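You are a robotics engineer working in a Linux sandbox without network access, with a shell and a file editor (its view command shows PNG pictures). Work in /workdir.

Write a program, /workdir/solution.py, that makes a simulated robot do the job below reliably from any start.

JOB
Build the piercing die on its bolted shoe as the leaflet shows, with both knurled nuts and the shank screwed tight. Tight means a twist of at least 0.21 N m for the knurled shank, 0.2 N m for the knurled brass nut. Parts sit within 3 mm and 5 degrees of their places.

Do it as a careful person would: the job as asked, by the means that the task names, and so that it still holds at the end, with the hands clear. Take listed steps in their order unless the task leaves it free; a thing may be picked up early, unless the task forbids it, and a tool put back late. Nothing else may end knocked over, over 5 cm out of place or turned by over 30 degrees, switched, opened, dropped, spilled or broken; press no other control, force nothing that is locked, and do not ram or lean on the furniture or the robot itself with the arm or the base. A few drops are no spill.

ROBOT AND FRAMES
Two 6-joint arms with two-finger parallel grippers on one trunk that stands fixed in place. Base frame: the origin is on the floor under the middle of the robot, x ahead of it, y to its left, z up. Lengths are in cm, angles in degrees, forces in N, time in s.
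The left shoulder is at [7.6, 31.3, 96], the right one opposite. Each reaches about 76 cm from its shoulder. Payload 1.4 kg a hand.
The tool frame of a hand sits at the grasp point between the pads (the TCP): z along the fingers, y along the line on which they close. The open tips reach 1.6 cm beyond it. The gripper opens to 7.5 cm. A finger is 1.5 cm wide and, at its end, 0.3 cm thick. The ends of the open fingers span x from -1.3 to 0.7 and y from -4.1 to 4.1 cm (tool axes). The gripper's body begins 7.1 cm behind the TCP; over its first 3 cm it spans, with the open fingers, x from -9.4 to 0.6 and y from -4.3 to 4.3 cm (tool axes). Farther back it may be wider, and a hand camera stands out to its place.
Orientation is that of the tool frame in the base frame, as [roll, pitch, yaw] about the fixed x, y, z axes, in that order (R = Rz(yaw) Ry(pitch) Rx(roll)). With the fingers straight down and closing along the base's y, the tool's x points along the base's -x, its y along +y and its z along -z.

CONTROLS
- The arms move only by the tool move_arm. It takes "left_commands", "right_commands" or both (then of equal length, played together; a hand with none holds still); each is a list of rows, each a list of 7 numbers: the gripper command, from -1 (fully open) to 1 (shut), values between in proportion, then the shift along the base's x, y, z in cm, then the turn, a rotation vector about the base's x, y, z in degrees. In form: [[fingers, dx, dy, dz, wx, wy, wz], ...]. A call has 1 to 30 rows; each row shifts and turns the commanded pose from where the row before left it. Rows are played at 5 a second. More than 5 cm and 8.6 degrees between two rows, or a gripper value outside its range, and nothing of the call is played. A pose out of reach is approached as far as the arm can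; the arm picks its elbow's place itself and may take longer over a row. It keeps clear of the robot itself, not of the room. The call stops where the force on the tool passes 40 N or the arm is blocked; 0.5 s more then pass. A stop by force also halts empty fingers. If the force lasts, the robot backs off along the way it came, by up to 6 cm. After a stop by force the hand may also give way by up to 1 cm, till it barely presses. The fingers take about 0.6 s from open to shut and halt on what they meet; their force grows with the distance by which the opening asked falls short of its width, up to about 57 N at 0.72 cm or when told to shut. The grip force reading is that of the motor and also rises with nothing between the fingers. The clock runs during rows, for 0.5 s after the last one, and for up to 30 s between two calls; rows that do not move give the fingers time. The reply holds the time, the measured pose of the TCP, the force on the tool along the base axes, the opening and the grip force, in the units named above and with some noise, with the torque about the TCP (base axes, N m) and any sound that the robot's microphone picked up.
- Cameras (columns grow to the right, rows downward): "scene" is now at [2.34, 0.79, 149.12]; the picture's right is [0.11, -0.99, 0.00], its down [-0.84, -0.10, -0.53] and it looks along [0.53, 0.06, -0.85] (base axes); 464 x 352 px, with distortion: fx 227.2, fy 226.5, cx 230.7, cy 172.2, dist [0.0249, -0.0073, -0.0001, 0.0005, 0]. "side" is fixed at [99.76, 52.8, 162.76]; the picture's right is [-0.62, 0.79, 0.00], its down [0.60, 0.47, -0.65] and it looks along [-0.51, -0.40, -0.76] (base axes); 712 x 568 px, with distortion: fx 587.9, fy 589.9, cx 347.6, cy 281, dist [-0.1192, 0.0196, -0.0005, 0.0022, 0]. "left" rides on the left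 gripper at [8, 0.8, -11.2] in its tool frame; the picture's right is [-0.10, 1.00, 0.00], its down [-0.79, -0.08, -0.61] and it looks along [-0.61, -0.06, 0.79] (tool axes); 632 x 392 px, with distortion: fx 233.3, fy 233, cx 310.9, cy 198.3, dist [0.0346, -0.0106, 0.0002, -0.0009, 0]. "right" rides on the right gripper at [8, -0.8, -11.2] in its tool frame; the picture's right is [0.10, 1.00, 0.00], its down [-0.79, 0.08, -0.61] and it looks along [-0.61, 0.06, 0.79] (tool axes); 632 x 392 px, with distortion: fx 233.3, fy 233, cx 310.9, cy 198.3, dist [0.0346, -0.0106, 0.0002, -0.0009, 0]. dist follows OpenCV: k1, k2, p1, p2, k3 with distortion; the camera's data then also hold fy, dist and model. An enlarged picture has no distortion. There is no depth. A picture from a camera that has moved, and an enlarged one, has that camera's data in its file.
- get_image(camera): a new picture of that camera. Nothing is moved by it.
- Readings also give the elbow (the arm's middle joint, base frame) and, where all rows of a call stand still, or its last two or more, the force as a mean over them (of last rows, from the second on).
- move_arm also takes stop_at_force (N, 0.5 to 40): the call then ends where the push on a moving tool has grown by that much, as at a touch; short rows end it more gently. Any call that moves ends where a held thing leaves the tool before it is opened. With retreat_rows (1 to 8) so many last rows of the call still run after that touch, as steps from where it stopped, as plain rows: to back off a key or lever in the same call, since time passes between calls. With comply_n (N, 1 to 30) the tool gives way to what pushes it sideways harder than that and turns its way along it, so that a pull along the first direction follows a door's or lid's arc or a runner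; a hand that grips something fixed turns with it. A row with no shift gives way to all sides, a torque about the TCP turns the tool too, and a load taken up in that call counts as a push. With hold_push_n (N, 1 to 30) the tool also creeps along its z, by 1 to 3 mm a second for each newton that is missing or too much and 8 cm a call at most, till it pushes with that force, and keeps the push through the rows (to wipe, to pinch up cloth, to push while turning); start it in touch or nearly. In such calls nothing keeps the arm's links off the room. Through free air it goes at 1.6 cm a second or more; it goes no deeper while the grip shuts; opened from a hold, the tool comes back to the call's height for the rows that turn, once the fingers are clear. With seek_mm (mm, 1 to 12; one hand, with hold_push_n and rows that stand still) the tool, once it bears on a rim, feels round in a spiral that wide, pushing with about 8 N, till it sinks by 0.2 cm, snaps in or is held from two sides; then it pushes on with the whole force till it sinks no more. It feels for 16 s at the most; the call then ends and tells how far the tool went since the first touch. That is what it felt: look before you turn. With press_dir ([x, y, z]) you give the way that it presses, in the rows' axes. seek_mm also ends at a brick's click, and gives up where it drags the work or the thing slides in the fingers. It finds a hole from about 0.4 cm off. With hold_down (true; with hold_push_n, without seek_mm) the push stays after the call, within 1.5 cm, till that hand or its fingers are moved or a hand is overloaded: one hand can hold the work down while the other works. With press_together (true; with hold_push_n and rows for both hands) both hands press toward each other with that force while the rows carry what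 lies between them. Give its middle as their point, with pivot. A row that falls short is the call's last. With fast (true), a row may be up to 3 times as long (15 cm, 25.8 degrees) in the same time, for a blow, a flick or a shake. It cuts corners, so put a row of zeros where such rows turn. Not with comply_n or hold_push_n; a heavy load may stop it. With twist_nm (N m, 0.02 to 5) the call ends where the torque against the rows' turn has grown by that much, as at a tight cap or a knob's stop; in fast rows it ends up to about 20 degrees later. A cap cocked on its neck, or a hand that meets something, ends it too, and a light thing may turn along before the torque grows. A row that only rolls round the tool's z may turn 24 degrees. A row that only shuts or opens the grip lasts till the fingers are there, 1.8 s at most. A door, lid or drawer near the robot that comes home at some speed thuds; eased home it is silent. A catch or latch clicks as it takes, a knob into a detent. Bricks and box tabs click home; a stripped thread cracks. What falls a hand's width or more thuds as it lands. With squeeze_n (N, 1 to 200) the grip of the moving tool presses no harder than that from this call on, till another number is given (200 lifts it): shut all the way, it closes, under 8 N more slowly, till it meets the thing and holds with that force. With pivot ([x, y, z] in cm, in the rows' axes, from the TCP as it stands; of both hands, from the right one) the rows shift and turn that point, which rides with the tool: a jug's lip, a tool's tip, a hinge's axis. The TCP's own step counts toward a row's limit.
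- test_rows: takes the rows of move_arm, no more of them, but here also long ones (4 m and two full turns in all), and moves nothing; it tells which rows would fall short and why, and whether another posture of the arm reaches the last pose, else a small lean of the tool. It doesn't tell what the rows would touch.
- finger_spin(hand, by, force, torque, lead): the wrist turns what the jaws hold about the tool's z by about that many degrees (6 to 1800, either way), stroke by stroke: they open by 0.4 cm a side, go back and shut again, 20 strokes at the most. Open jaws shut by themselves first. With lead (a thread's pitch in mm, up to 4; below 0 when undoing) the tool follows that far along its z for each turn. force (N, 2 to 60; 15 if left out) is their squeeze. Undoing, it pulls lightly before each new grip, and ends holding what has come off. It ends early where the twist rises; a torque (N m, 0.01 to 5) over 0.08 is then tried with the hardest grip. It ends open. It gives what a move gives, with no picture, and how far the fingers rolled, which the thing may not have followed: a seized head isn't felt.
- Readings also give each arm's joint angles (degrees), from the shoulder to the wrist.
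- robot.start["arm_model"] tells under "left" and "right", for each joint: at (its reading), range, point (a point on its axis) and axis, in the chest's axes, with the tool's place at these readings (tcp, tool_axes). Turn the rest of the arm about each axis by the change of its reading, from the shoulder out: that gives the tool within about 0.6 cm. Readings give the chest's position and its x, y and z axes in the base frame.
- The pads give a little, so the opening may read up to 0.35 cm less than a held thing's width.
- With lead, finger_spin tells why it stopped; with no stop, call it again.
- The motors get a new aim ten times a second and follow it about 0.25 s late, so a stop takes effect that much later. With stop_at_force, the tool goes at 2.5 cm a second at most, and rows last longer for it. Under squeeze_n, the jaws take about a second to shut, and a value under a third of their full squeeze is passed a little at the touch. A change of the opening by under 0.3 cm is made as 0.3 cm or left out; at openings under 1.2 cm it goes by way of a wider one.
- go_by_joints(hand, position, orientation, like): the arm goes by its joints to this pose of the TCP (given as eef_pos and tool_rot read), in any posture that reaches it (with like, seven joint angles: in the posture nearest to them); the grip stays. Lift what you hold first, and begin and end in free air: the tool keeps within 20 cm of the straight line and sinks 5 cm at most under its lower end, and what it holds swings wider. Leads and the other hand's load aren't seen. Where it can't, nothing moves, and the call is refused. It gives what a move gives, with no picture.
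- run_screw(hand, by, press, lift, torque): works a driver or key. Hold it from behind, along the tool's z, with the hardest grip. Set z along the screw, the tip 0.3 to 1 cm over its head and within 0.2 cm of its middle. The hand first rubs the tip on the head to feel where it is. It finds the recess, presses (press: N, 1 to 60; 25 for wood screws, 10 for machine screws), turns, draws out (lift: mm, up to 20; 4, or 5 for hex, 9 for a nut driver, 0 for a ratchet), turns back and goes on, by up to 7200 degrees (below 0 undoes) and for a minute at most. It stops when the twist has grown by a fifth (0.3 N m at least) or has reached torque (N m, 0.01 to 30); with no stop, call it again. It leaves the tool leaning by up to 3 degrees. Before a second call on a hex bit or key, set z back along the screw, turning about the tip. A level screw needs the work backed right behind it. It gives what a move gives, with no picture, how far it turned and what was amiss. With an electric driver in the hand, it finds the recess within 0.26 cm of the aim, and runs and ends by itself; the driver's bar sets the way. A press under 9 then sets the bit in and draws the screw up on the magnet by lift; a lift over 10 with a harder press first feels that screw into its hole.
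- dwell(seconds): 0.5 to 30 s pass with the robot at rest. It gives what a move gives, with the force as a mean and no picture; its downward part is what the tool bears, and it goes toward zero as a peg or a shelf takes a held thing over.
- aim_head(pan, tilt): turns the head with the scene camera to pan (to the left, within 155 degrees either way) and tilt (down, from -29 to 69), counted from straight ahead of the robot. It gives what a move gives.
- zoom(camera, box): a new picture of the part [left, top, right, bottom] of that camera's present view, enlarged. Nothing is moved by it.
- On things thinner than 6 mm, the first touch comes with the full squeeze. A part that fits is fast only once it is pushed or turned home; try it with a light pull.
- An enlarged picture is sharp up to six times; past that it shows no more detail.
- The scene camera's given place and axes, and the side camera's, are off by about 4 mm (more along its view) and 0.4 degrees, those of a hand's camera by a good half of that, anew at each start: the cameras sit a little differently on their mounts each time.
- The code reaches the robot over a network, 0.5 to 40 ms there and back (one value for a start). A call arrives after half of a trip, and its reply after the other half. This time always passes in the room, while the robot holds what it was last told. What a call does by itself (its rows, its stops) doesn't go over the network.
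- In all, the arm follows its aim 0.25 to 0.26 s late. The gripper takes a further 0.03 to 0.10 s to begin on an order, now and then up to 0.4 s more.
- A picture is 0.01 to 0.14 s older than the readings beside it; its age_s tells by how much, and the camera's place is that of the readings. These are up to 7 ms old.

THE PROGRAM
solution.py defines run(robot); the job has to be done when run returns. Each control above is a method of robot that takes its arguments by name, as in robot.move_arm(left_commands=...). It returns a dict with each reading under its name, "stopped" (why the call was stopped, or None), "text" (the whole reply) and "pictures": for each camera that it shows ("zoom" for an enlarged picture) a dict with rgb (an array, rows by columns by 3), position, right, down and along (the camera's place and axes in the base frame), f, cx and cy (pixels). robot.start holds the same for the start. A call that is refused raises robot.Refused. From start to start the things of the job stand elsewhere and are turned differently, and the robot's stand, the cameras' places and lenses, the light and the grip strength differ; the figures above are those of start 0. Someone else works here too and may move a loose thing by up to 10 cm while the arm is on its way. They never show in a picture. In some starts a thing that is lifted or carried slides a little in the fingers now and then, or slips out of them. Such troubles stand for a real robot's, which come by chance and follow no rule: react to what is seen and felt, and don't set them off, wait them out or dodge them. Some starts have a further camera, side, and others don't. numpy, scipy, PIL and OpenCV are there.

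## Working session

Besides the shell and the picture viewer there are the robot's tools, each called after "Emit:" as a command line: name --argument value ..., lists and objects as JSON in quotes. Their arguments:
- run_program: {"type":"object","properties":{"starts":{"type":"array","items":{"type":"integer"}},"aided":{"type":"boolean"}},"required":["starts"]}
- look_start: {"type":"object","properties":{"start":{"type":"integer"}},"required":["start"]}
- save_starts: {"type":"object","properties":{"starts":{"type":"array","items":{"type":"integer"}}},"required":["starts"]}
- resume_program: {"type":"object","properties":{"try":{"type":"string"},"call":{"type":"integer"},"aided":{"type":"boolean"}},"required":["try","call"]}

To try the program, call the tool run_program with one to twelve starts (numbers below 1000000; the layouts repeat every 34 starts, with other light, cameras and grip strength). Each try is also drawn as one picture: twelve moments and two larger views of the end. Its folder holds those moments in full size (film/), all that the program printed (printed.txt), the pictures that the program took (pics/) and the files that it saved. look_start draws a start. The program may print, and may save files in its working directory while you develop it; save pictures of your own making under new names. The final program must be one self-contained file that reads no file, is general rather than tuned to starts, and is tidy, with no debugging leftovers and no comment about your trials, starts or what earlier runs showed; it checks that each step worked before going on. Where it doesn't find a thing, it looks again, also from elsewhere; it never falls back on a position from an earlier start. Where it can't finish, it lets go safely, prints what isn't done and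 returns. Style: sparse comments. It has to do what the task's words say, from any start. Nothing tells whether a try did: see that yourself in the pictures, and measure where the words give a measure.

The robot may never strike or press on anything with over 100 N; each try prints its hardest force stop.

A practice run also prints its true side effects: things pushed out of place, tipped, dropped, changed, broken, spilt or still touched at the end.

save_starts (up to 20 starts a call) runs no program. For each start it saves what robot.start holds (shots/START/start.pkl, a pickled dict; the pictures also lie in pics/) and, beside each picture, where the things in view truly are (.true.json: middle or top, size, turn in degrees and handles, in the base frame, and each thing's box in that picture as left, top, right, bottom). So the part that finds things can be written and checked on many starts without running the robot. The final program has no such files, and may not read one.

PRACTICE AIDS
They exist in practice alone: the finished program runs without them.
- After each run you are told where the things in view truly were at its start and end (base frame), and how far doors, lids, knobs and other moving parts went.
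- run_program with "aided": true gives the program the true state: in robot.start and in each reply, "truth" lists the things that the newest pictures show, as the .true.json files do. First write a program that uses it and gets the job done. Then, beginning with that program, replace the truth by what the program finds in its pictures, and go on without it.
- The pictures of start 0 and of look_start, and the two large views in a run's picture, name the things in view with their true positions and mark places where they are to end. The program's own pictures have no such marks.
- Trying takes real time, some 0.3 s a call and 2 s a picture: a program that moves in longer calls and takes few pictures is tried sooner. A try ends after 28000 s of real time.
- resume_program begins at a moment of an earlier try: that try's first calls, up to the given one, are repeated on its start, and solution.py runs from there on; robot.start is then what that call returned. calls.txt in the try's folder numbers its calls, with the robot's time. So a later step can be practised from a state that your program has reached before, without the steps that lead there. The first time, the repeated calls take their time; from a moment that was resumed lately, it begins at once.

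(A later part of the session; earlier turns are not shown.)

```bash
cd /workdir; for s in 29 97; do echo "=== $s"; grep -v "^ *[0-9]* *[0-9]* *move" runs/031_start$s/log.txt | awk '$1>25' | grep -v "assembly look\|mount\|hover\|steered\|dipped\|seat look\|lowered" | cut -c1-190; done
```

```text
=== 29
44 26   found shoe 0.89 [44.55  9.42 74.  ] [0. 0. 1.]
44 26   found rack 0.78 [47.66 39.12 74.  ] [0. 0. 1.]
44 26   found pillar 0.71 [52.13 46.45 74.6 ] [-0.  0.  1.]
44 26   found punch 0.63 [45.11 34.94 74.6 ] [ 0. -0.  1.]
44 26   found punch 0.62 [47.18 38.37 74.6 ] [ 0.01 -0.    1.  ]
44 26   found pillar 0.53 [49.53 42.19 74.6 ] [0. 0. 1.]
44 26   found holder 1.05 [ 32.33 -21.78  74.  ] [0. 0. 1.]
44 26   found stripper 0.93 [28.5  39.39 74.  ] [-0.  0.  1.]
44 26   found block 1.04 [30.96  3.53 74.  ] [-0.  0.  1.]
44 26   found spring 1.06 [ 41.47 -26.97  74.  ] [0. 0. 1.]
44 26   found spring 1.01 [58.31  3.09 74.  ] [0. 0. 1.]
44 26   found disc 0.99 [44.62 -9.41 74.  ] [ 0. -0.  1.]
44 26   found nut 0.95 [24.29 11.72 74.  ] [-0. -0.  1.]
44 26   found nut 0.94 [29.8  -4.52 74.  ] [-0.  0.  1.]
44 26   found spacer 0.94 [29.32 17.   74.  ] [ 0. -0.  1.]
44 26   found spacer 0.93 [57.01 14.09 74.  ] [0. 0. 1.]
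44 26   found bush 0.76 [ 53.53 -31.23  74.  ] [ 0. -0.  1.]
44 26   found bush 0.74 [ 64.02 -13.44  74.  ] [ 0. -0.  1.]
44 26   found shank 0.67 [ 42.55 -40.33  75.69] [-0.84 -0.54 -0.1 ]
44 26   found button 0.59 [53.96 57.04 74.  ] [0. 0. 1.]
44 26   found button 0.52 [55.57 22.07 74.  ] [0. 0. 1.]
44 26   found pin 0.32 [40.56 -4.43 74.  ] [ 0. -0.  1.]
44 26   leads:
57 71 BLOCK 0 left cost 0.2 tilt 0 elbow 105/77 [30.96  3.53 74.  ] [-0.  0.  1.] final
60 83   look block 1.05 body [ 0.07  0.11 -0.    0.    0.02  0.22] hand [-0.03 -0.07  0.01 -0.02 -0.2  -0.  ]
62 84   look block 1.05 body [ 0.01 -0.    0.   -0.01  0.02  0.23] hand [-0.09  0.02 -0.05  0.03 -0.06 -0.02]
67 89   before grip [ 0.04 -0.04  0.06 -0.11 -0.07  0.03]
68 90   gripped 4.59 57.0 [ 0.02 -0.02  0.04 -0.06 -0.01  0.03]
82 107   check block 0.94 [-0.06  0.01 -0.02 -0.07 -0.16  0.04] hand [-0.01 -0.04 -0.12  0.02  0.01 -0.05]
82 107 checkpoint {'move_arm': (29, 312), 'zoom': (49, 86), 'aim_head': (2, 44), 'get_image': (2, 4)} cpu 38
82 107 BUTTON -1.6 left cost 0.5 tilt 0 elbow 53/79 [55.57 22.07 74.  ] [0. 0. 1.] final
85 116   look button 0.69 body [ 0.27 -0.13  0.   -0.01  0.01  0.  ] hand [-0.18  0.12 -0.15  0.08 -0.05 -0.  ]
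87 118   look button 0.76 body [ 0.   -0.    0.01  0.01 -0.    0.  ] hand [-0.03  0.04 -0.08 -0.02  0.03  0.  ]
91 122   before grip [-0.3   0.05 -0.38  0.15  0.21  0.22]
92 123   gripped 1.46 56.6 [-0.26  0.05 -0.38  0.14  0.07  0.22]
105 134   probed [0.15 0.06 0.07 0.14 0.25 2.06]
116 141   probed [ 0.18 -0.04  0.1  -0.37  0.74  0.46]
137 155   probed [-0.07 -0.03 -0.46  0.03  0.72 -4.77]
139 157   check button 0.85 [-0.01 -0.01  0.08  0.16 -0.07  0.  ] hand [ 0.06 -0.05  0.04 -0.08 -0.05 -0.03]
139 157 checkpoint {'move_arm': (63, 515), 'zoom': (72, 119), 'aim_head': (2, 44), 'get_image': (2, 4)} cpu 46
139 157 BUTTON 1.6 left cost 4.3 tilt 25 elbow 55/77 [53.96 57.04 74.  ] [0. 0. 1.] final
142 165   look button 0.74 body [ 0.49  0.15  0.    0.03 -0.02  0.  ] hand [-0.38 -0.03 -0.35 -0.11  0.23  0.05]
144 167   look button 0.85 body [ 0.    0.    0.    0.03 -0.    0.  ] hand [-0.01 -0.01 -0.05 -0.14  0.01 -0.  ]
150 172   before grip [ 0.29  0.18  0.6   0.02  0.11 -0.23]
151 173   gripped 1.43 57.0 [ 0.26  0.15  0.55 -0.11  0.32 -0.24]
163 187   probed [ 0.12 -0.08  0.05  0.04 -0.65 -0.01]
180 199   check button 0.85 [ 0.   -0.01  0.03  0.09  0.06  0.  ] hand [ 0.09 -0.06  0.05  0.01 -0.16 -0.03]
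180 199 checkpoint {'move_arm': (89, 689), 'zoom': (87, 143), 'aim_head': (2, 44), 'get_image': (2, 4)} cpu 53
180 199 PIN 0 left cost 0.7 tilt 0 elbow 63/64 [40.56 -4.43 74.  ] [ 0. -0.  1.] final
183 209   look pin 0.18 body [ 0.23  0.73 -0.   -0.   -0.   -0.  ] hand [-0.1  -0.28  0.05 -0.04  0.02 -0.01]
184 209   look pin 0.24 body [ 0.66  0.41  0.   -0.   -0.   -0.  ] hand [-2.13 -1.28 -0.32 -0.12  0.26 -0.01]
184 209   look pin 0.24 body [ 0.04 -0.01  0.   -0.   -0.    0.08] hand [-0.18  0.05 -0.06  0.01  0.06  0.  ]
184 209   look pin 0.40 body [-0.   -0.01 -0.    0.   -0.    0.07] hand [ 0.02  0.05  0.05 -0.01  0.02  0.  ]
184 209   look pin 0.26 body [ 0.01  0.    0.   -0.   -0.   -1.42] hand [-0.04 -0.01 -0.03 -0.    0.02  0.04]
184 209   look pin 0.16 body [-0.06  0.22  0.   -0.   -0.    0.  ] hand [ 0.28 -0.76 -0.06 -0.11 -0.06 -0.04]
184 209   look pin 0.55 body [ 0.01  0.12  0.   -0.01 -0.   -1.13] hand [-0.03 -0.4  -0.16 -0.05  0.01 -0.  ]
184 209   look pin 0.40 body [ 0.01 -0.01 -0.    0.   -0.   -1.51] hand [-0.03  0.03  0.11  0.01  0.02  0.04]
184 209   look pin 0.38 body [ 2.12  1.25 -0.01 -1.06  3.   -0.01] hand [-0.35 -0.17 -0.   -0.03  0.03 -0.  ]
Trying again: the pin is not where it was
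184 209 TROUBLE 
205 221 survey for ['pin']
205 221   leads:
205 221   found pin 0.30 [41.12 12.37 77.05] [-0.85  0.01 -0.53]
205 221   found pin 0.25 [41.14 -2.89 74.6 ] [-0.18 -0.98 -0.  ]
207 235   found pin 0.54 [57.4  -3.66 74.6 ] [-0.32  0.95  0.  ]
209 241   look pin 0.05 body [ 0.35  1.01  0.    0.    0.   -1.24] hand [-0.26 -0.71 -0.49 -0.44  0.11 -0.12]
210 241   look pin 0.09 body [ 0.2   0.62  0.   -0.   -0.    3.31] hand [-0.7  -2.15 -0.9  -0.71  0.23 -0.3 ]
210 241   look pin 0.25 body [ 0.04  0.05  0.    0.    0.   -1.17] hand [-0.24 -0.35 -0.36 -0.29  0.13 -0.01]
210 241   look pin 0.17 body [-0.09  0.11 -0.   -0.    0.   -0.14] hand [ 0.41 -0.66  0.16 -0.23 -0.38 -0.22]
210 241   look pin 0.22 body [-0.08  0.14 -0.    0.    0.    0.  ] hand [ 0.36 -0.86  0.02 -0.4  -0.32 -0.27]
210 241   look pin 0.25 body [0.03 0.04 0.   0.   0.   0.73] hand [-0.16 -0.29 -0.09 -0.18  0.02 -0.07]
210 241   look pin 0.23 body [ 0.02  0.1   0.    0.    0.01 -1.43] hand [-0.15 -0.63 -0.35 -0.4  -0.02 -0.07]
210 241   look pin 0.17 body [-0.01  0.16  0.    0.   -0.   -0.24] hand [-0.02 -0.99 -0.49 -0.6  -0.02 -0.22]
210 241   look pin 0.17 body [ 0.5   2.23  1.    1.08  0.56 13.23] hand [-0.15 -0.56 -0.34 -0.35  0.05 -0.14]
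213 254   look pin 0.47 body [ 0.41  0.04 -0.15 -0.09  4.03  0.71] hand [-0.17 -0.02  0.33 -0.01 -0.08 -0.01]
214 254   look pin 0.48 body [ 0.17  0.   -0.03 -0.07  3.7   0.57] hand [-0.54 -0.01  0.58  0.   -0.44 -0.02]
214 254   look pin 0.00 body [0. 0. 0. 0. 0. 0.] hand [0. 0. 0. 0. 0. 0.]
214 254   look pin 0.22 body [ 0.   -0.02 -0.   -0.    0.01  0.  ] hand [-0.02  0.06  0.01  0.04 -0.04  0.  ]
214 254   look pin 0.23 body [ 0.03 -0.03 -0.    0.04  0.02  0.  ] hand [-0.1   0.11  0.1   0.01  0.02  0.  ]
214 254   look pin 0.51 body [ 0.05 -0.06  0.    0.    0.   -0.87] hand [-0.2   0.23 -0.15  0.07  0.07  0.04]
214 254   look pin 0.14 body [ 0.12 -0.01  0.    0.    0.   -0.18] hand [-0.48  0.03 -0.35  0.02  0.16  0.  ]
214 254   look pin 0.26 body [ 0.   -0.1   0.    1.64  0.08 -3.14] hand [-0.02  0.37 -0.03  0.06  0.    0.1 ]
214 254   look pin 0.52 body [ 0.49  0.06 -0.39 -0.09  5.42  0.47] hand [-0.07 -0.01  0.1  -0.   -0.02 -0.  ]
216 258   look pin 0.49 body [ 0.26 -0.05 -0.18 -0.04  1.78  0.25] hand [-0.1   0.02  0.35 -0.   -0.03 -0.  ]
217 258   look pin 0.49 body [ 0.11  0.   -0.04 -0.02  1.86  0.12] hand [-0.35 -0.    0.66 -0.01 -0.21 -0.01]
217 258   look pin 0.00 body [0. 0. 0. 0. 0. 0.] hand [0. 0. 0. 0. 0. 0.]
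217 258   look pin 0.29 body [ 0.02 -0.01  0.   -0.05  0.01 -0.  ] hand [-0.08  0.04 -0.08  0.03  0.02  0.01]
217 258   look pin 0.22 body [-0.   -0.    0.    0.01 -0.   -0.  ] hand [ 0.    0.02 -0.05 -0.03  0.01  0.  ]
217 258   look pin 0.00 body [0. 0. 0. 0. 0. 0.] hand [0. 0. 0. 0. 0. 0.]
217 258   look pin 0.50 body [ 0.06 -0.06  0.    0.    0.   -1.13] hand [-0.2   0.2  -0.13  0.07  0.07  0.04]
217 258   look pin 0.24 body [ 0.02  0.05 -0.01  1.15  0.05 -2.73] hand [-0.06 -0.17  0.11 -0.08  0.02  0.08]
217 258   look pin 0.55 body [ 0.34 -0.1  -0.51 -0.07  2.78  0.29] hand [-0.05  0.01  0.12  0.   -0.01 -0.  ]
Trying again: the pin is out of reach
217 258 TROUBLE 
237 266 survey for ['pin']
237 266   leads:
237 266   found pin 0.30 [41.12  6.65 77.08] [-0.83 -0.02 -0.56]
237 266   found pin 0.25 [41.16 -2.89 74.6 ] [-0.19 -0.98 -0.  ]
239 280   found pin 0.44 [53.53 15.96 74.6 ] [ 1.   -0.02 -0.  ]
241 286   look pin 0.18 body [ 1.42 -0.94  0.    0.   -0.    0.68] hand [-0.59  0.4  -0.44  0.2   0.35  0.04]
242 286   look pin 0.26 body [ 0.33 -0.29  0.    0.    0.   -1.19] hand [-1.05  0.94 -1.53  0.3   0.4   0.09]
242 286   look pin 0.32 body [ 0.01 -0.01 -0.    0.    0.01  0.  ] hand [-0.03  0.04  0.04 -0.01 -0.03  0.  ]
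242 286   look pin 0.33 body [-0.02  0.03 -0.   -0.    0.    0.16] hand [ 0.09 -0.12  0.11 -0.05 -0.06 -0.02]
242 286   look pin 0.33 body [ 0.01  0.    0.    0.01 -0.01  0.3 ] hand [-0.02 -0.   -0.06 -0.06  0.06 -0.01]
242 286   look pin 0.31 body [-0.01  0.01 -0.    0.01 -0.    0.  ] hand [ 0.03 -0.05  0.02 -0.07 -0.01 -0.01]
242 286   look pin 0.65 body [ 0.05 -0.03  0.    0.    0.    0.73] hand [-0.17  0.12 -0.05  0.03  0.07 -0.01]
242 286   look pin 0.59 body [ 0.04 -0.01  0.   -0.    0.   -0.03] hand [-0.16  0.02 -0.12  0.02  0.09 -0.01]
242 286   look pin 0.24 body [ 1.39 -1.09  0.93 -0.04  1.72  3.32] hand [-0.21  0.17 -0.23  0.08  0.12  0.01]
244 290   look pin 0.15 body [ 0.69  0.08 -0.08 -0.14 -0.53  1.34] hand [-0.3  -0.03  0.17 -0.    0.09 -0.  ]
245 290   look pin 0.12 body [ 0.19  0.06  0.01 -0.12  0.04  0.96] hand [-0.61 -0.19 -0.12 -0.02  0.1  -0.02]
245 290   look pin 0.46 body [-0.01 -0.03 -0.01  0.19 -2.07 -0.02] hand [0.04 0.1  0.11 0.02 0.05 0.  ]
245 290   look pin 0.00 body [0. 0. 0. 0. 0. 0.] hand [0. 0. 0. 0. 0. 0.]
245 290   look pin 0.29 body [-0.01 -0.   -0.    0.64 -1.45 -1.6 ] hand [ 0.05  0.01  0.03 -0.01  0.03  0.04]
245 290   look pin 0.36 body [-0.01 -0.02 -0.   -0.11 -0.47  0.93] hand [ 0.03  0.07  0.02  0.02  0.01 -0.03]
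245 290   look pin 0.00 body [0. 0. 0. 0. 0. 0.] hand [0. 0. 0. 0. 0. 0.]
245 290   look pin 0.16 body [ 0.06  0.08  0.    0.   -0.    0.04] hand [-0.24 -0.31 -0.08 -0.11  0.1   0.03]
245 290   look pin 0.20 body [ 0.62  0.07  0.34 -0.74  3.09  2.91] hand [-0.1  -0.01 -0.09  0.    0.   -0.  ]
248 304   look pin 0.40 body [-0.03 -0.08 -0.   -0.   -0.   10.05] hand [ 0.01  0.04  0.17  0.03 -0.01 -0.07]
249 304   look pin 0.37 body [ 0.03 -0.01 -0.   -0.01  0.    8.13] hand [-0.09  0.04  0.85  0.46 -0.02 -0.22]
249 304   look pin 0.52 body [ 0.01 -0.01  0.    0.    0.   -0.  ] hand [-0.03  0.06 -0.1   0.   -0.01  0.01]
249 304   look pin 0.28 body [ 0.   -0.01 -0.    0.   -0.   -0.  ] hand [-0.02  0.07  0.01 -0.01  0.01  0.01]
249 304   look pin 0.27 body [ 0.02 -0.01  0.   -0.   -0.   -1.86] hand [-0.12  0.05 -0.05  0.03  0.06  0.07]
249 304   look pin 0.26 body [ 0.    0.01 -0.    0.    0.   -2.25] hand [-0.   -0.05  0.05 -0.03 -0.04  0.08]
249 304   look pin 0.31 body [-0.01  0.    0.   -0.    0.   -0.29] hand [ 0.07 -0.02 -0.03 -0.01 -0.06  0.01]
249 304   look pin 0.36 body [-0.01 -0.   -0.    0.    0.   -0.67] hand [ 0.05  0.    0.07  0.   -0.03  0.02]
249 304   look pin 0.66 body [ -0.04  -0.21  -0.17 -14.54   1.78   6.05] hand [ 0.01  0.04  0.05  0.16 -0.02 -0.02]
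249 304 PIN 0 right cost 55.4 tilt -70 elbow 80/136 [41.01 -3.12 74.17] [-0.09 -0.96  0.25] [ 30.7  -39.79  74.6 ]
251 310   look pin 0.78 body [-0.11  0.09  0.03 -0.24  0.03  0.23] hand [ 0.06 -0.05 -0.08  0.   -0.01 -0.  ]
253 312   look pin 0.86 body [-0.    0.    0.   -0.09  0.01  0.01] hand [ 0.03 -0.   -0.    0.   -0.    0.  ]
257 315   before grip [-0.09 -0.06  0.37  0.17 -0.19  0.08]
258 316   gripped 0.95 56.9 [ 0.03  0.02  0.43  0.32 -0.42  0.17]
263 325   set down [ 0.01 -0.   -0.11 -0.    0.06  0.1 ]
264 326   set down [ 0.05 -0.02 -0.13  0.01  0.04 -0.45]
265 328 PIN 0 right cost 41.1 tilt 53 elbow 124/68 [ 30.75 -39.81  74.6 ] [-0.5  -0.87  0.  ] [33. 26. 74.]
268 337   look pin 0.54 body [-0.05  0.31 -0.   -0.01  0.01 -0.24] hand [ 0.17 -0.33  0.21  0.15 -0.09 -0.02]
269 337   look pin 0.49 body [-0.04  0.13 -0.    0.   -0.    0.  ] hand [ 0.2  -0.51  0.21 -0.1   0.05  0.01]
269 337   look pin 0.37 body [ 0.   -0.   -0.   -0.01 -0.01 -0.  ] hand [ 0.01  0.03  0.06  0.09  0.08 -0.01]
269 337   look pin 0.33 body [ 0.    0.   -0.    0.01  0.   -0.  ] hand [-0.04  0.01  0.13 -0.03 -0.08 -0.02]
269 337   look pin 0.33 body [ 0.06  0.06 -0.   -0.01 -0.02  1.3 ] hand [-0.47 -0.43  0.05 -0.13 -0.03 -0.12]
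269 337   look pin 0.21 body [-0.05  0.04 -0.    0.    0.    1.26] hand [ 0.61 -0.48  0.01  0.08  0.11  0.04]
269 337   look pin 0.49 body [-0.01  0.01 -0.    0.   -0.   -0.86] hand [ 0.14 -0.1   0.16  0.05  0.02  0.04]
269 337   look pin 0.26 body [ 0.    0.01 -0.   -0.   -0.   -0.59] hand [ 0.03 -0.07  0.05  0.01  0.02  0.02]
269 337   look pin 0.49 body [-0.16  0.49 -0.25  2.1  -1.22 -0.27] hand [ 0.13 -0.21  0.06 -0.01  0.03  0.02]
271 340   look pin 0.67 body [-0.   -0.    0.   -0.04  0.02 -0.35] hand [ 0.06  0.13 -0.08  0.28 -0.13 -0.  ]
273 343   before grip [ 0.    0.02  0.08 -0.34  0.14  0.89]
274 344   gripped 1.05 57.1 [ 0.02  0.03  0.09 -0.23  0.14  0.89]
280 357   set down [ 0.16  0.24  0.38  0.84 -0.53 -0.01]
281 359 PIN 0 left cost 0.9 tilt 10 elbow 131/80 [33.17 26.26 74.  ] [0. 0. 1.] final
285 372   look pin 0.70 body [ 0.11 -0.14 -0.    0.05 -0.   -0.  ] hand [-0.04  0.06  0.08 -0.28  0.01 -0.  ]
287 373   look pin 0.72 body [-0.   -0.   -0.    0.03  0.   -0.  ] hand [ 0.03  0.04  0.02 -0.15 -0.02 -0.  ]
288 375   before grip [-0.05 -0.01  0.04 -0.01 -0.1   0.01]
289 377   gripped 1.05 57.4 [-0.05 -0.01  0.03 -0.   -0.1   0.27]
310 393   check pin 0.70 [ 0.01 -0.01 -0.02  0.1   0.12  0.  ] hand [ 0.19 -0.02  0.13 -0.09 -0.15 -0.01]
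310 393 checkpoint {'move_arm': (147, 1357), 'zoom': (155, 253), 'aim_head': (4, 52), 'get_image': (4, 8)} cpu 113
311 399 fetched
=== 97
37 61 BLOCK 0 left cost 0.0 tilt 0 elbow 104/77 [31.69  3.69 74.  ] [0. 0. 1.] final
40 73   look block 1.07 body [-0.01  0.07 -0.   -0.    0.02  0.22] hand [ 0.02 -0.06  0.    0.02 -0.22  0.  ]
42 74   look block 1.07 body [ 0.   -0.    0.   -0.01  0.02  0.08] hand [-0.02  0.04 -0.03  0.03 -0.07 -0.01]
47 79   before grip [ 0.05 -0.04  0.04  0.21  0.11 -0.06]
48 81   gripped 4.6 56.7 [ 0.09 -0.07  0.06  0.19  0.07 -0.05]
61 98   check block 1.01 [-0.06 -0.03  0.02  0.18 -0.08  0.05] hand [ 0.07 -0.09 -0.04  0.02 -0.06 -0.05]
61 98 checkpoint {'move_arm': (29, 345), 'zoom': (30, 60), 'aim_head': (1, 5), 'get_image': (1, 2)} cpu 24
61 98 BUTTON -1.6 left cost 0.5 tilt 0 elbow 54/80 [56.05 22.35 74.  ] [0. 0. 1.] final
64 107   look button 0.72 body [ 0.36 -0.11  0.   -0.01  0.01 -0.  ] hand [-0.22  0.11 -0.2   0.07 -0.01 -0.  ]
66 108   look button 0.81 body [ 0.   -0.    0.    0.01 -0.01 -0.  ] hand [-0.02  0.05 -0.03 -0.02  0.03  0.  ]
67 110   before grip [-0.06 -0.11 -0.02 -0.01  0.18 -0.25]
68 111   gripped 1.45 57.1 [-0.07 -0.14 -0.03 -0.09  0.12 -0.25]
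82 124   probed [-0.02  0.18  0.05  0.48  0.16  2.24]
101 138   check button 0.84 [-0.05 -0.    0.1   0.   -0.01 -0.  ] hand [-0.03 -0.03  0.06 -0.09  0.17  0.16]
101 138 checkpoint {'move_arm': (54, 529), 'zoom': (45, 85), 'aim_head': (1, 5), 'get_image': (1, 2)} cpu 29
101 138 BUTTON 1.6 left cost 3.1 tilt 25 elbow 53/84 [54.16 57.13 74.  ] [0. 0. 1.] final
104 146   look button 0.87 body [ 0.54  0.36  0.    0.04 -0.    0.  ] hand [-0.35 -0.13 -0.38 -0.19  0.1   0.04]
106 148   look button 0.90 body [ 0.    0.   -0.    0.02  0.   -0.  ] hand [-0.04 -0.01  0.02 -0.06  0.    0.  ]
110 152   before grip [-0.01 -0.17  0.23 -0.25  0.59 -0.35]
111 153   gripped 1.47 57.0 [-0.07 -0.2   0.16 -0.26  0.6  -0.31]
123 168   check button 0.84 [ 0.01 -0.01  0.04 -0.17  0.19 -0.  ] hand [ 0.09 -0.01  0.03 -0.04 -0.13 -0.05]
123 168 checkpoint {'move_arm': (69, 635), 'zoom': (52, 96), 'aim_head': (1, 5), 'get_image': (1, 2)} cpu 33
143 176 survey for ['pin']
143 176   leads:
143 176   found pin 0.33 [41.9  -2.76 74.6 ] [-0.18 -0.98  0.  ]
143 176   found pin 0.30 [41.12 10.52 77.  ] [-0.88 -0.02 -0.47]
145 192   found pin 0.65 [61.4  13.11 74.6 ] [-0.12 -0.99  0.  ]
147 197   look pin 0.07 body [-1.47  0.87 -0.01  0.   -0.    0.92] hand [ 0.61 -0.37  0.53 -0.19 -0.35 -0.03]
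148 197   look pin 0.20 body [-0.54  0.38 -0.    0.   -0.    5.37] hand [ 1.73 -1.22  1.49 -0.45 -0.62 -0.22]
148 197   look pin 0.13 body [ 0.01 -0.01  0.   -0.   -0.    0.  ] hand [-0.02  0.03 -0.06  0.03  0.04  0.  ]
148 197   look pin 0.09 body [-0.   -0.02  0.   -0.   -0.   -0.25] hand [ 0.    0.07 -0.02  0.03  0.01  0.03]
148 197   look pin 0.28 body [-0.04  0.09 -0.    0.    0.   -0.16] hand [ 0.15 -0.35  0.16 -0.17 -0.09 -0.03]
148 197   look pin 0.13 body [-0.03 -0.22  0.    0.    0.    0.79] hand [ 0.13  0.84 -0.17  0.39  0.01  0.23]
148 197   look pin 0.09 body [0.03 0.04 0.   0.   0.   0.17] hand [-0.11 -0.17 -0.05 -0.08  0.05 -0.06]
148 197   look pin 0.14 body [ 0.02 -0.02  0.    0.01  0.   -0.99] hand [-0.08  0.07 -0.1  -0.    0.05  0.04]
148 197   look pin 0.29 body [-2.34  1.5  -0.92  2.23 -0.03 10.38] hand [ 0.35 -0.23  0.23 -0.13 -0.19 -0.04]
151 211   look pin 0.33 body [-0.09 -0.09 -0.   -0.02  0.    9.21] hand [ 0.05  0.05  0.26  0.16 -0.03 -0.06]
152 211   look pin 0.32 body [-0.01 -0.01 -0.   -0.01  0.    6.03] hand [ 0.02  0.04  0.72  0.36 -0.05 -0.16]
152 211   look pin 0.52 body [ 0.   -0.01  0.   -0.    0.   -0.  ] hand [-0.01  0.05 -0.12  0.02 -0.02  0.  ]
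152 211   look pin 0.31 body [ 0.   -0.02 -0.    0.    0.    0.  ] hand [-0.01  0.1   0.02  0.02 -0.01  0.01]
152 211   look pin 0.28 body [ 0.08 -0.01  0.    0.    0.   -0.62] hand [-0.42  0.05 -0.14 -0.02  0.2   0.02]
152 211   look pin 0.24 body [ 0.01  0.01 -0.    0.    0.   -1.68] hand [-0.05 -0.05  0.19 -0.03 -0.01  0.06]
152 211   look pin 0.25 body [-0.01  0.02  0.   -0.    0.01  0.2 ] hand [ 0.06 -0.09 -0.03 -0.02 -0.08 -0.01]
152 211   look pin 0.26 body [-0.01 -0.01  0.   -0.    0.    0.73] hand [ 0.04  0.06 -0.15  0.05 -0.01 -0.03]
152 211   look pin 0.60 body [ -0.11  -0.16  -0.17 -14.58   1.65   6.07] hand [ 0.02  0.03  0.06  0.15 -0.02 -0.02]
152 211 PIN 0 right cost 52.3 tilt -70 elbow 80/135 [41.68 -2.93 74.16] [-0.08 -0.96  0.25] [ 31.7  -39.79  74.6 ]
154 217   look pin 0.80 body [-0.13  0.09  0.02 -0.1   0.   -0.12] hand [ 0.06 -0.04 -0.04 -0.   -0.01  0.  ]
156 219   look pin 0.87 body [-0.    0.    0.01 -0.1   0.08  0.12] hand [ 0.01 -0.   -0.06  0.   -0.   -0.01]
160 223   before grip [-0.15 -0.1   0.41 -0.11  0.27  0.18]
161 224   gripped 0.97 56.9 [-0.07 -0.04  0.4   0.01  0.13  0.23]
166 232   set down [-0.18  0.1  -0.15  0.27  0.51 -0.02]
167 233   set down [-0.16  0.08 -0.16  0.24  0.44 -0.25]
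168 235 PIN 0 right cost 38.3 tilt 53 elbow 124/110 [ 31.53 -39.7   74.6 ] [-0.5  -0.87  0.  ] [37. -5. 74.]
171 244   look pin 0.51 body [-0.12  0.29 -0.   -0.02  0.01  0.01] hand [ 0.26 -0.31  0.23  0.21 -0.08 -0.01]
172 244   look pin 0.52 body [-0.05  0.12 -0.   -0.01  0.01 -0.46] hand [ 0.25 -0.46  0.26  0.32 -0.19  0.  ]
172 244   look pin 0.37 body [ 0.01  0.   -0.    0.    0.01  0.  ] hand [-0.11 -0.   -0.   -0.06 -0.1  -0.02]
172 244   look pin 0.38 body [-0.   -0.01  0.   -0.01 -0.01  0.  ] hand [ 0.07  0.04 -0.15  0.11  0.13  0.02]
172 244   look pin 0.30 body [-0.   -0.01 -0.   -0.   -0.   -0.51] hand [0.04 0.09 0.02 0.05 0.06 0.02]
172 244   look pin 0.53 body [ 0.01  0.01 -0.   -0.02  0.01 -1.18] hand [-0.06 -0.03  0.23  0.15 -0.14 -0.01]
172 244   look pin 0.21 body [-0.02  0.06  0.   -0.   -0.   -0.46] hand [ 0.35 -0.69 -0.12 -0.06  0.07  0.08]
172 244   look pin 0.20 body [ 0.01  0.01 -0.   -0.   -0.   -1.08] hand [-0.06 -0.03  0.01 -0.03 -0.01  0.03]
172 244   look pin 0.52 body [-0.19  0.39 -0.2  -0.68  0.39 -0.43] hand [ 0.13 -0.16  0.05  0.03  0.01  0.01]
174 248   look pin 0.67 body [ 0.    0.    0.   -0.04  0.02 -0.26] hand [ 0.01 -0.   -0.08  0.26 -0.18 -0.02]
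175 250   before grip [ 0.06  0.07  0.02 -0.25 -0.1   0.02]
176 251   gripped 1.05 56.9 [ 0.04  0.17  0.03  0.01 -0.09  0.05]
182 263   set down [ 0.23  0.09 -0.09  0.22 -0.5  -0.19]
183 265 PIN 0 left cost 0.1 tilt 0 elbow 55/64 [37.25 -4.9  74.  ] [0. 0. 1.] final
186 278   look pin 0.71 body [ 0.13 -0.07  0.    0.   -0.01  0.  ] hand [-0.06  0.03 -0.1  -0.01  0.04 -0.  ]
188 280   look pin 0.76 body [ 0.   -0.01  0.   -0.03 -0.01 -0.  ] hand [-0.03  0.07 -0.02  0.11  0.03 -0.  ]
190 282   before grip [-0.02  0.04 -0.04  0.55 -0.56 -0.16]
191 284   gripped 1.05 56.8 [-0.02  0.02 -0.02  0.49 -0.62 -0.11]
216 306   check pin 0.87 [-0.03 -0.    0.01  0.08 -0.22  0.  ] hand [ 0.09 -0.    0.03 -0.16 -0.12 -0.03]
216 306 checkpoint {'move_arm': (120, 1147), 'zoom': (92, 165), 'aim_head': (2, 9), 'get_image': (2, 3)} cpu 65
217 312 fetched
```

```bash
cd /workdir; ls runs/031_start29/tr | grep -v pkl | sed -n 1,200p | tr '\n' ' ' | cut -c1-2500; python3 - <<'EOF'
from PIL import Image, ImageDraw
import glob
d='/workdir/runs/031_start29/tr/'
names=['0207_around','0239_around','0184_look_____','0214_look_______','0242_look_____','0249_look_______','0253_look']
fs=[d+n+'.jpg' for n in names]+sorted(glob.glob('/workdir/runs/031_start27/tr/*around.jpg'))[:1]+sorted(glob.glob('/workdir/runs/031_start97/tr/*around.jpg'))[:1]
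W,H=560,345
im=Image.new('RGB',(W*3,H*3))
for i,f in enumerate(fs):
    p=Image.open(f); p.thumbnail((W,H)); ImageDraw.Draw(p).text((4,4),f[-32:],fill=(255,255,0)); im.paste(p,(i%3*W,i//3*H))
im.save('/workdir/pics/m.png')
EOF
```

```text
0023_survey.jpg 0044_survey.jpg 0046_assembly.jpg 0048_assembly.jpg 0050_assembly.jpg 0053_assembly.jpg 0055_assembly.jpg 0057_assembly.jpg 0060_look.jpg 0062_look.jpg 0071_seat.jpg 0073_seat.jpg 0082_check.jpg 0085_look.jpg 0087_look.jpg 0096_seat.jpg 0096_seat_.jpg 0099_seat.jpg 0099_seat_.jpg 0105_seat.jpg 0105_seat_.jpg 0108_seat.jpg 0108_seat_.jpg 0112_seat.jpg 0112_seat_.jpg 0116_seat.jpg 0116_seat_.jpg 0119_seat.jpg 0119_seat_.jpg 0126_seat.jpg 0126_seat_.jpg 0132_seat.jpg 0132_seat_.jpg 0137_seat.jpg 0137_seat_.jpg 0139_check.jpg 0142_look.jpg 0144_look.jpg 0155_seat.jpg 0155_seat_.jpg 0158_seat.jpg 0158_seat_.jpg 0163_seat.jpg 0163_seat_.jpg 0166_seat.jpg 0166_seat_.jpg 0173_seat.jpg 0173_seat_.jpg 0176_seat.jpg 0176_seat_.jpg 0180_check.jpg 0183_look.jpg 0184_look.jpg 0184_look_.jpg 0184_look__.jpg 0184_look___.jpg 0184_look____.jpg 0184_look_____.jpg 0184_look______.jpg 0184_look_______.jpg 0205_survey.jpg 0207_around.jpg 0209_look.jpg 0210_look.jpg 0210_look_.jpg 0210_look__.jpg 0210_look___.jpg 0210_look____.jpg 0210_look_____.jpg 0210_look______.jpg 0210_look_______.jpg 0213_look.jpg 0214_look.jpg 0214_look_.jpg 0214_look__.jpg 0214_look___.jpg 0214_look____.jpg 0214_look_____.jpg 0214_look______.jpg 0214_look_______.jpg 0216_look.jpg 0217_look.jpg 0217_look_.jpg 0217_look__.jpg 0217_look___.jpg 0217_look____.jpg 0217_look_____.jpg 0217_look______.jpg 0217_look_______.jpg 0237_survey.jpg 0239_around.jpg 0241_look.jpg 0242_look.jpg 0242_look_.jpg 0242_look__.jpg 0242_look___.jpg 0242_look____.jpg 0242_look_____.jpg 0242_look______.jpg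 0242_look_______.jpg 0244_look.jpg 0245_look.jpg 0245_look_.jpg 0245_look__.jpg 0245_look___.jpg 0245_look____.jpg 0245_look_____.jpg 0245_look______.jpg 0245_look_______.jpg 0248_look.jpg 0249_look.jpg 0249_look_.jpg 0249_look__.jpg 0249_look___.jpg 0249_look____.jpg 0249_look_____.jpg 0249_look______.jpg 0249_look_______.jpg 0251_look.jpg 0253_look.jpg 0268_look.jpg 0269_look.jpg 0269_look_.jpg 0269_look__.jpg 0269_look___.jpg 0269_look____.jpg 0269_look_____.jpg 0269_look______.jpg 0269_look_______.jpg 0271_look.jpg 0285_look.jpg 0287_look.jpg 0293_seat.jpg 0293_seat_.jpg 0296_seat.jpg 0296_seat_.jpg 0302_seat.jpg 0302_seat_.jpg 0306_seat.jpg 0306_seat_.jpg 0310_check.jpg 
```

View /workdir/pics/m.png

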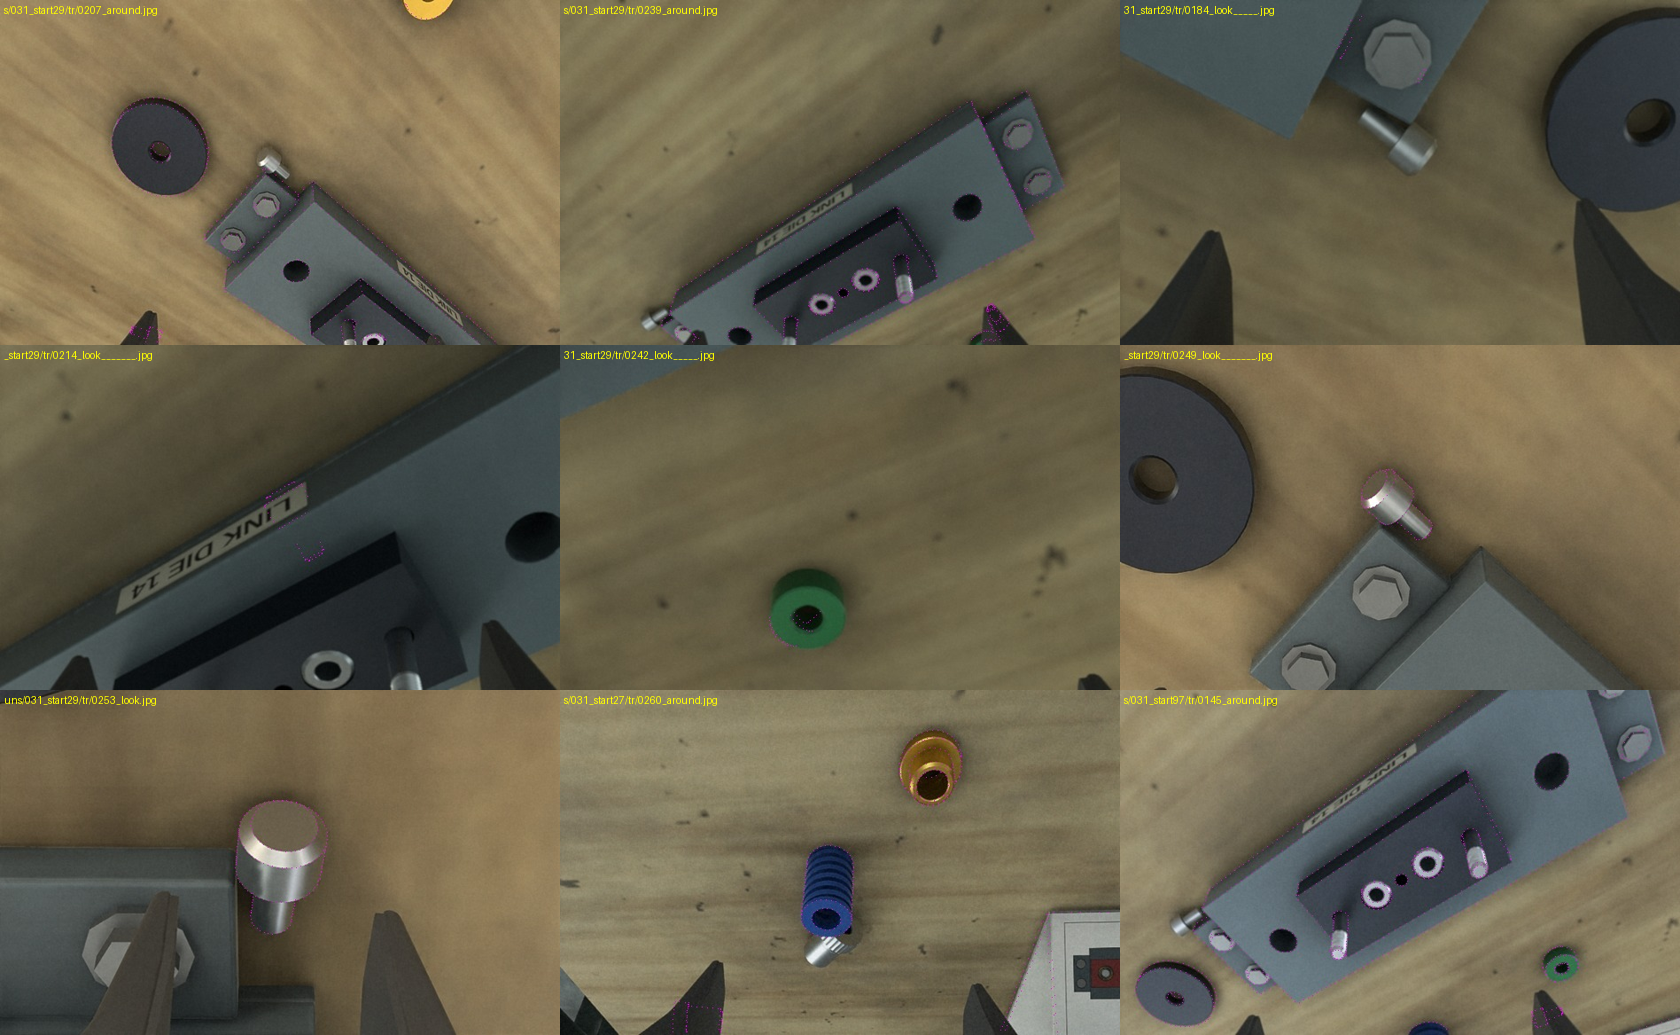

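```bash
cd /workdir; ls; wc -l src/*.py
```

```text
__pycache__
pics
runs
shots
solution.py
src
start0
tools
   306 src/a_geom.py
    88 src/b_parts.py
   248 src/c_fit.py
   316 src/d_find.py
    75 src/dev_main.py
   333 src/e_arm.py
    19 src/exp1.py
    52 src/exp2.py
    54 src/exp3.py
    33 src/exp4.py
   367 src/f_plan.py
   363 src/g_job.py
   426 src/h_job.py
    68 src/kin0.py
    59 src/x_drop.py
    41 src/x_exp.py
    34 src/x_far.py
    41 src/x_ik.py
    19 src/x_rack.py
    16 src/x_try.py
    69 src/x_wait.py
  3027 total
```

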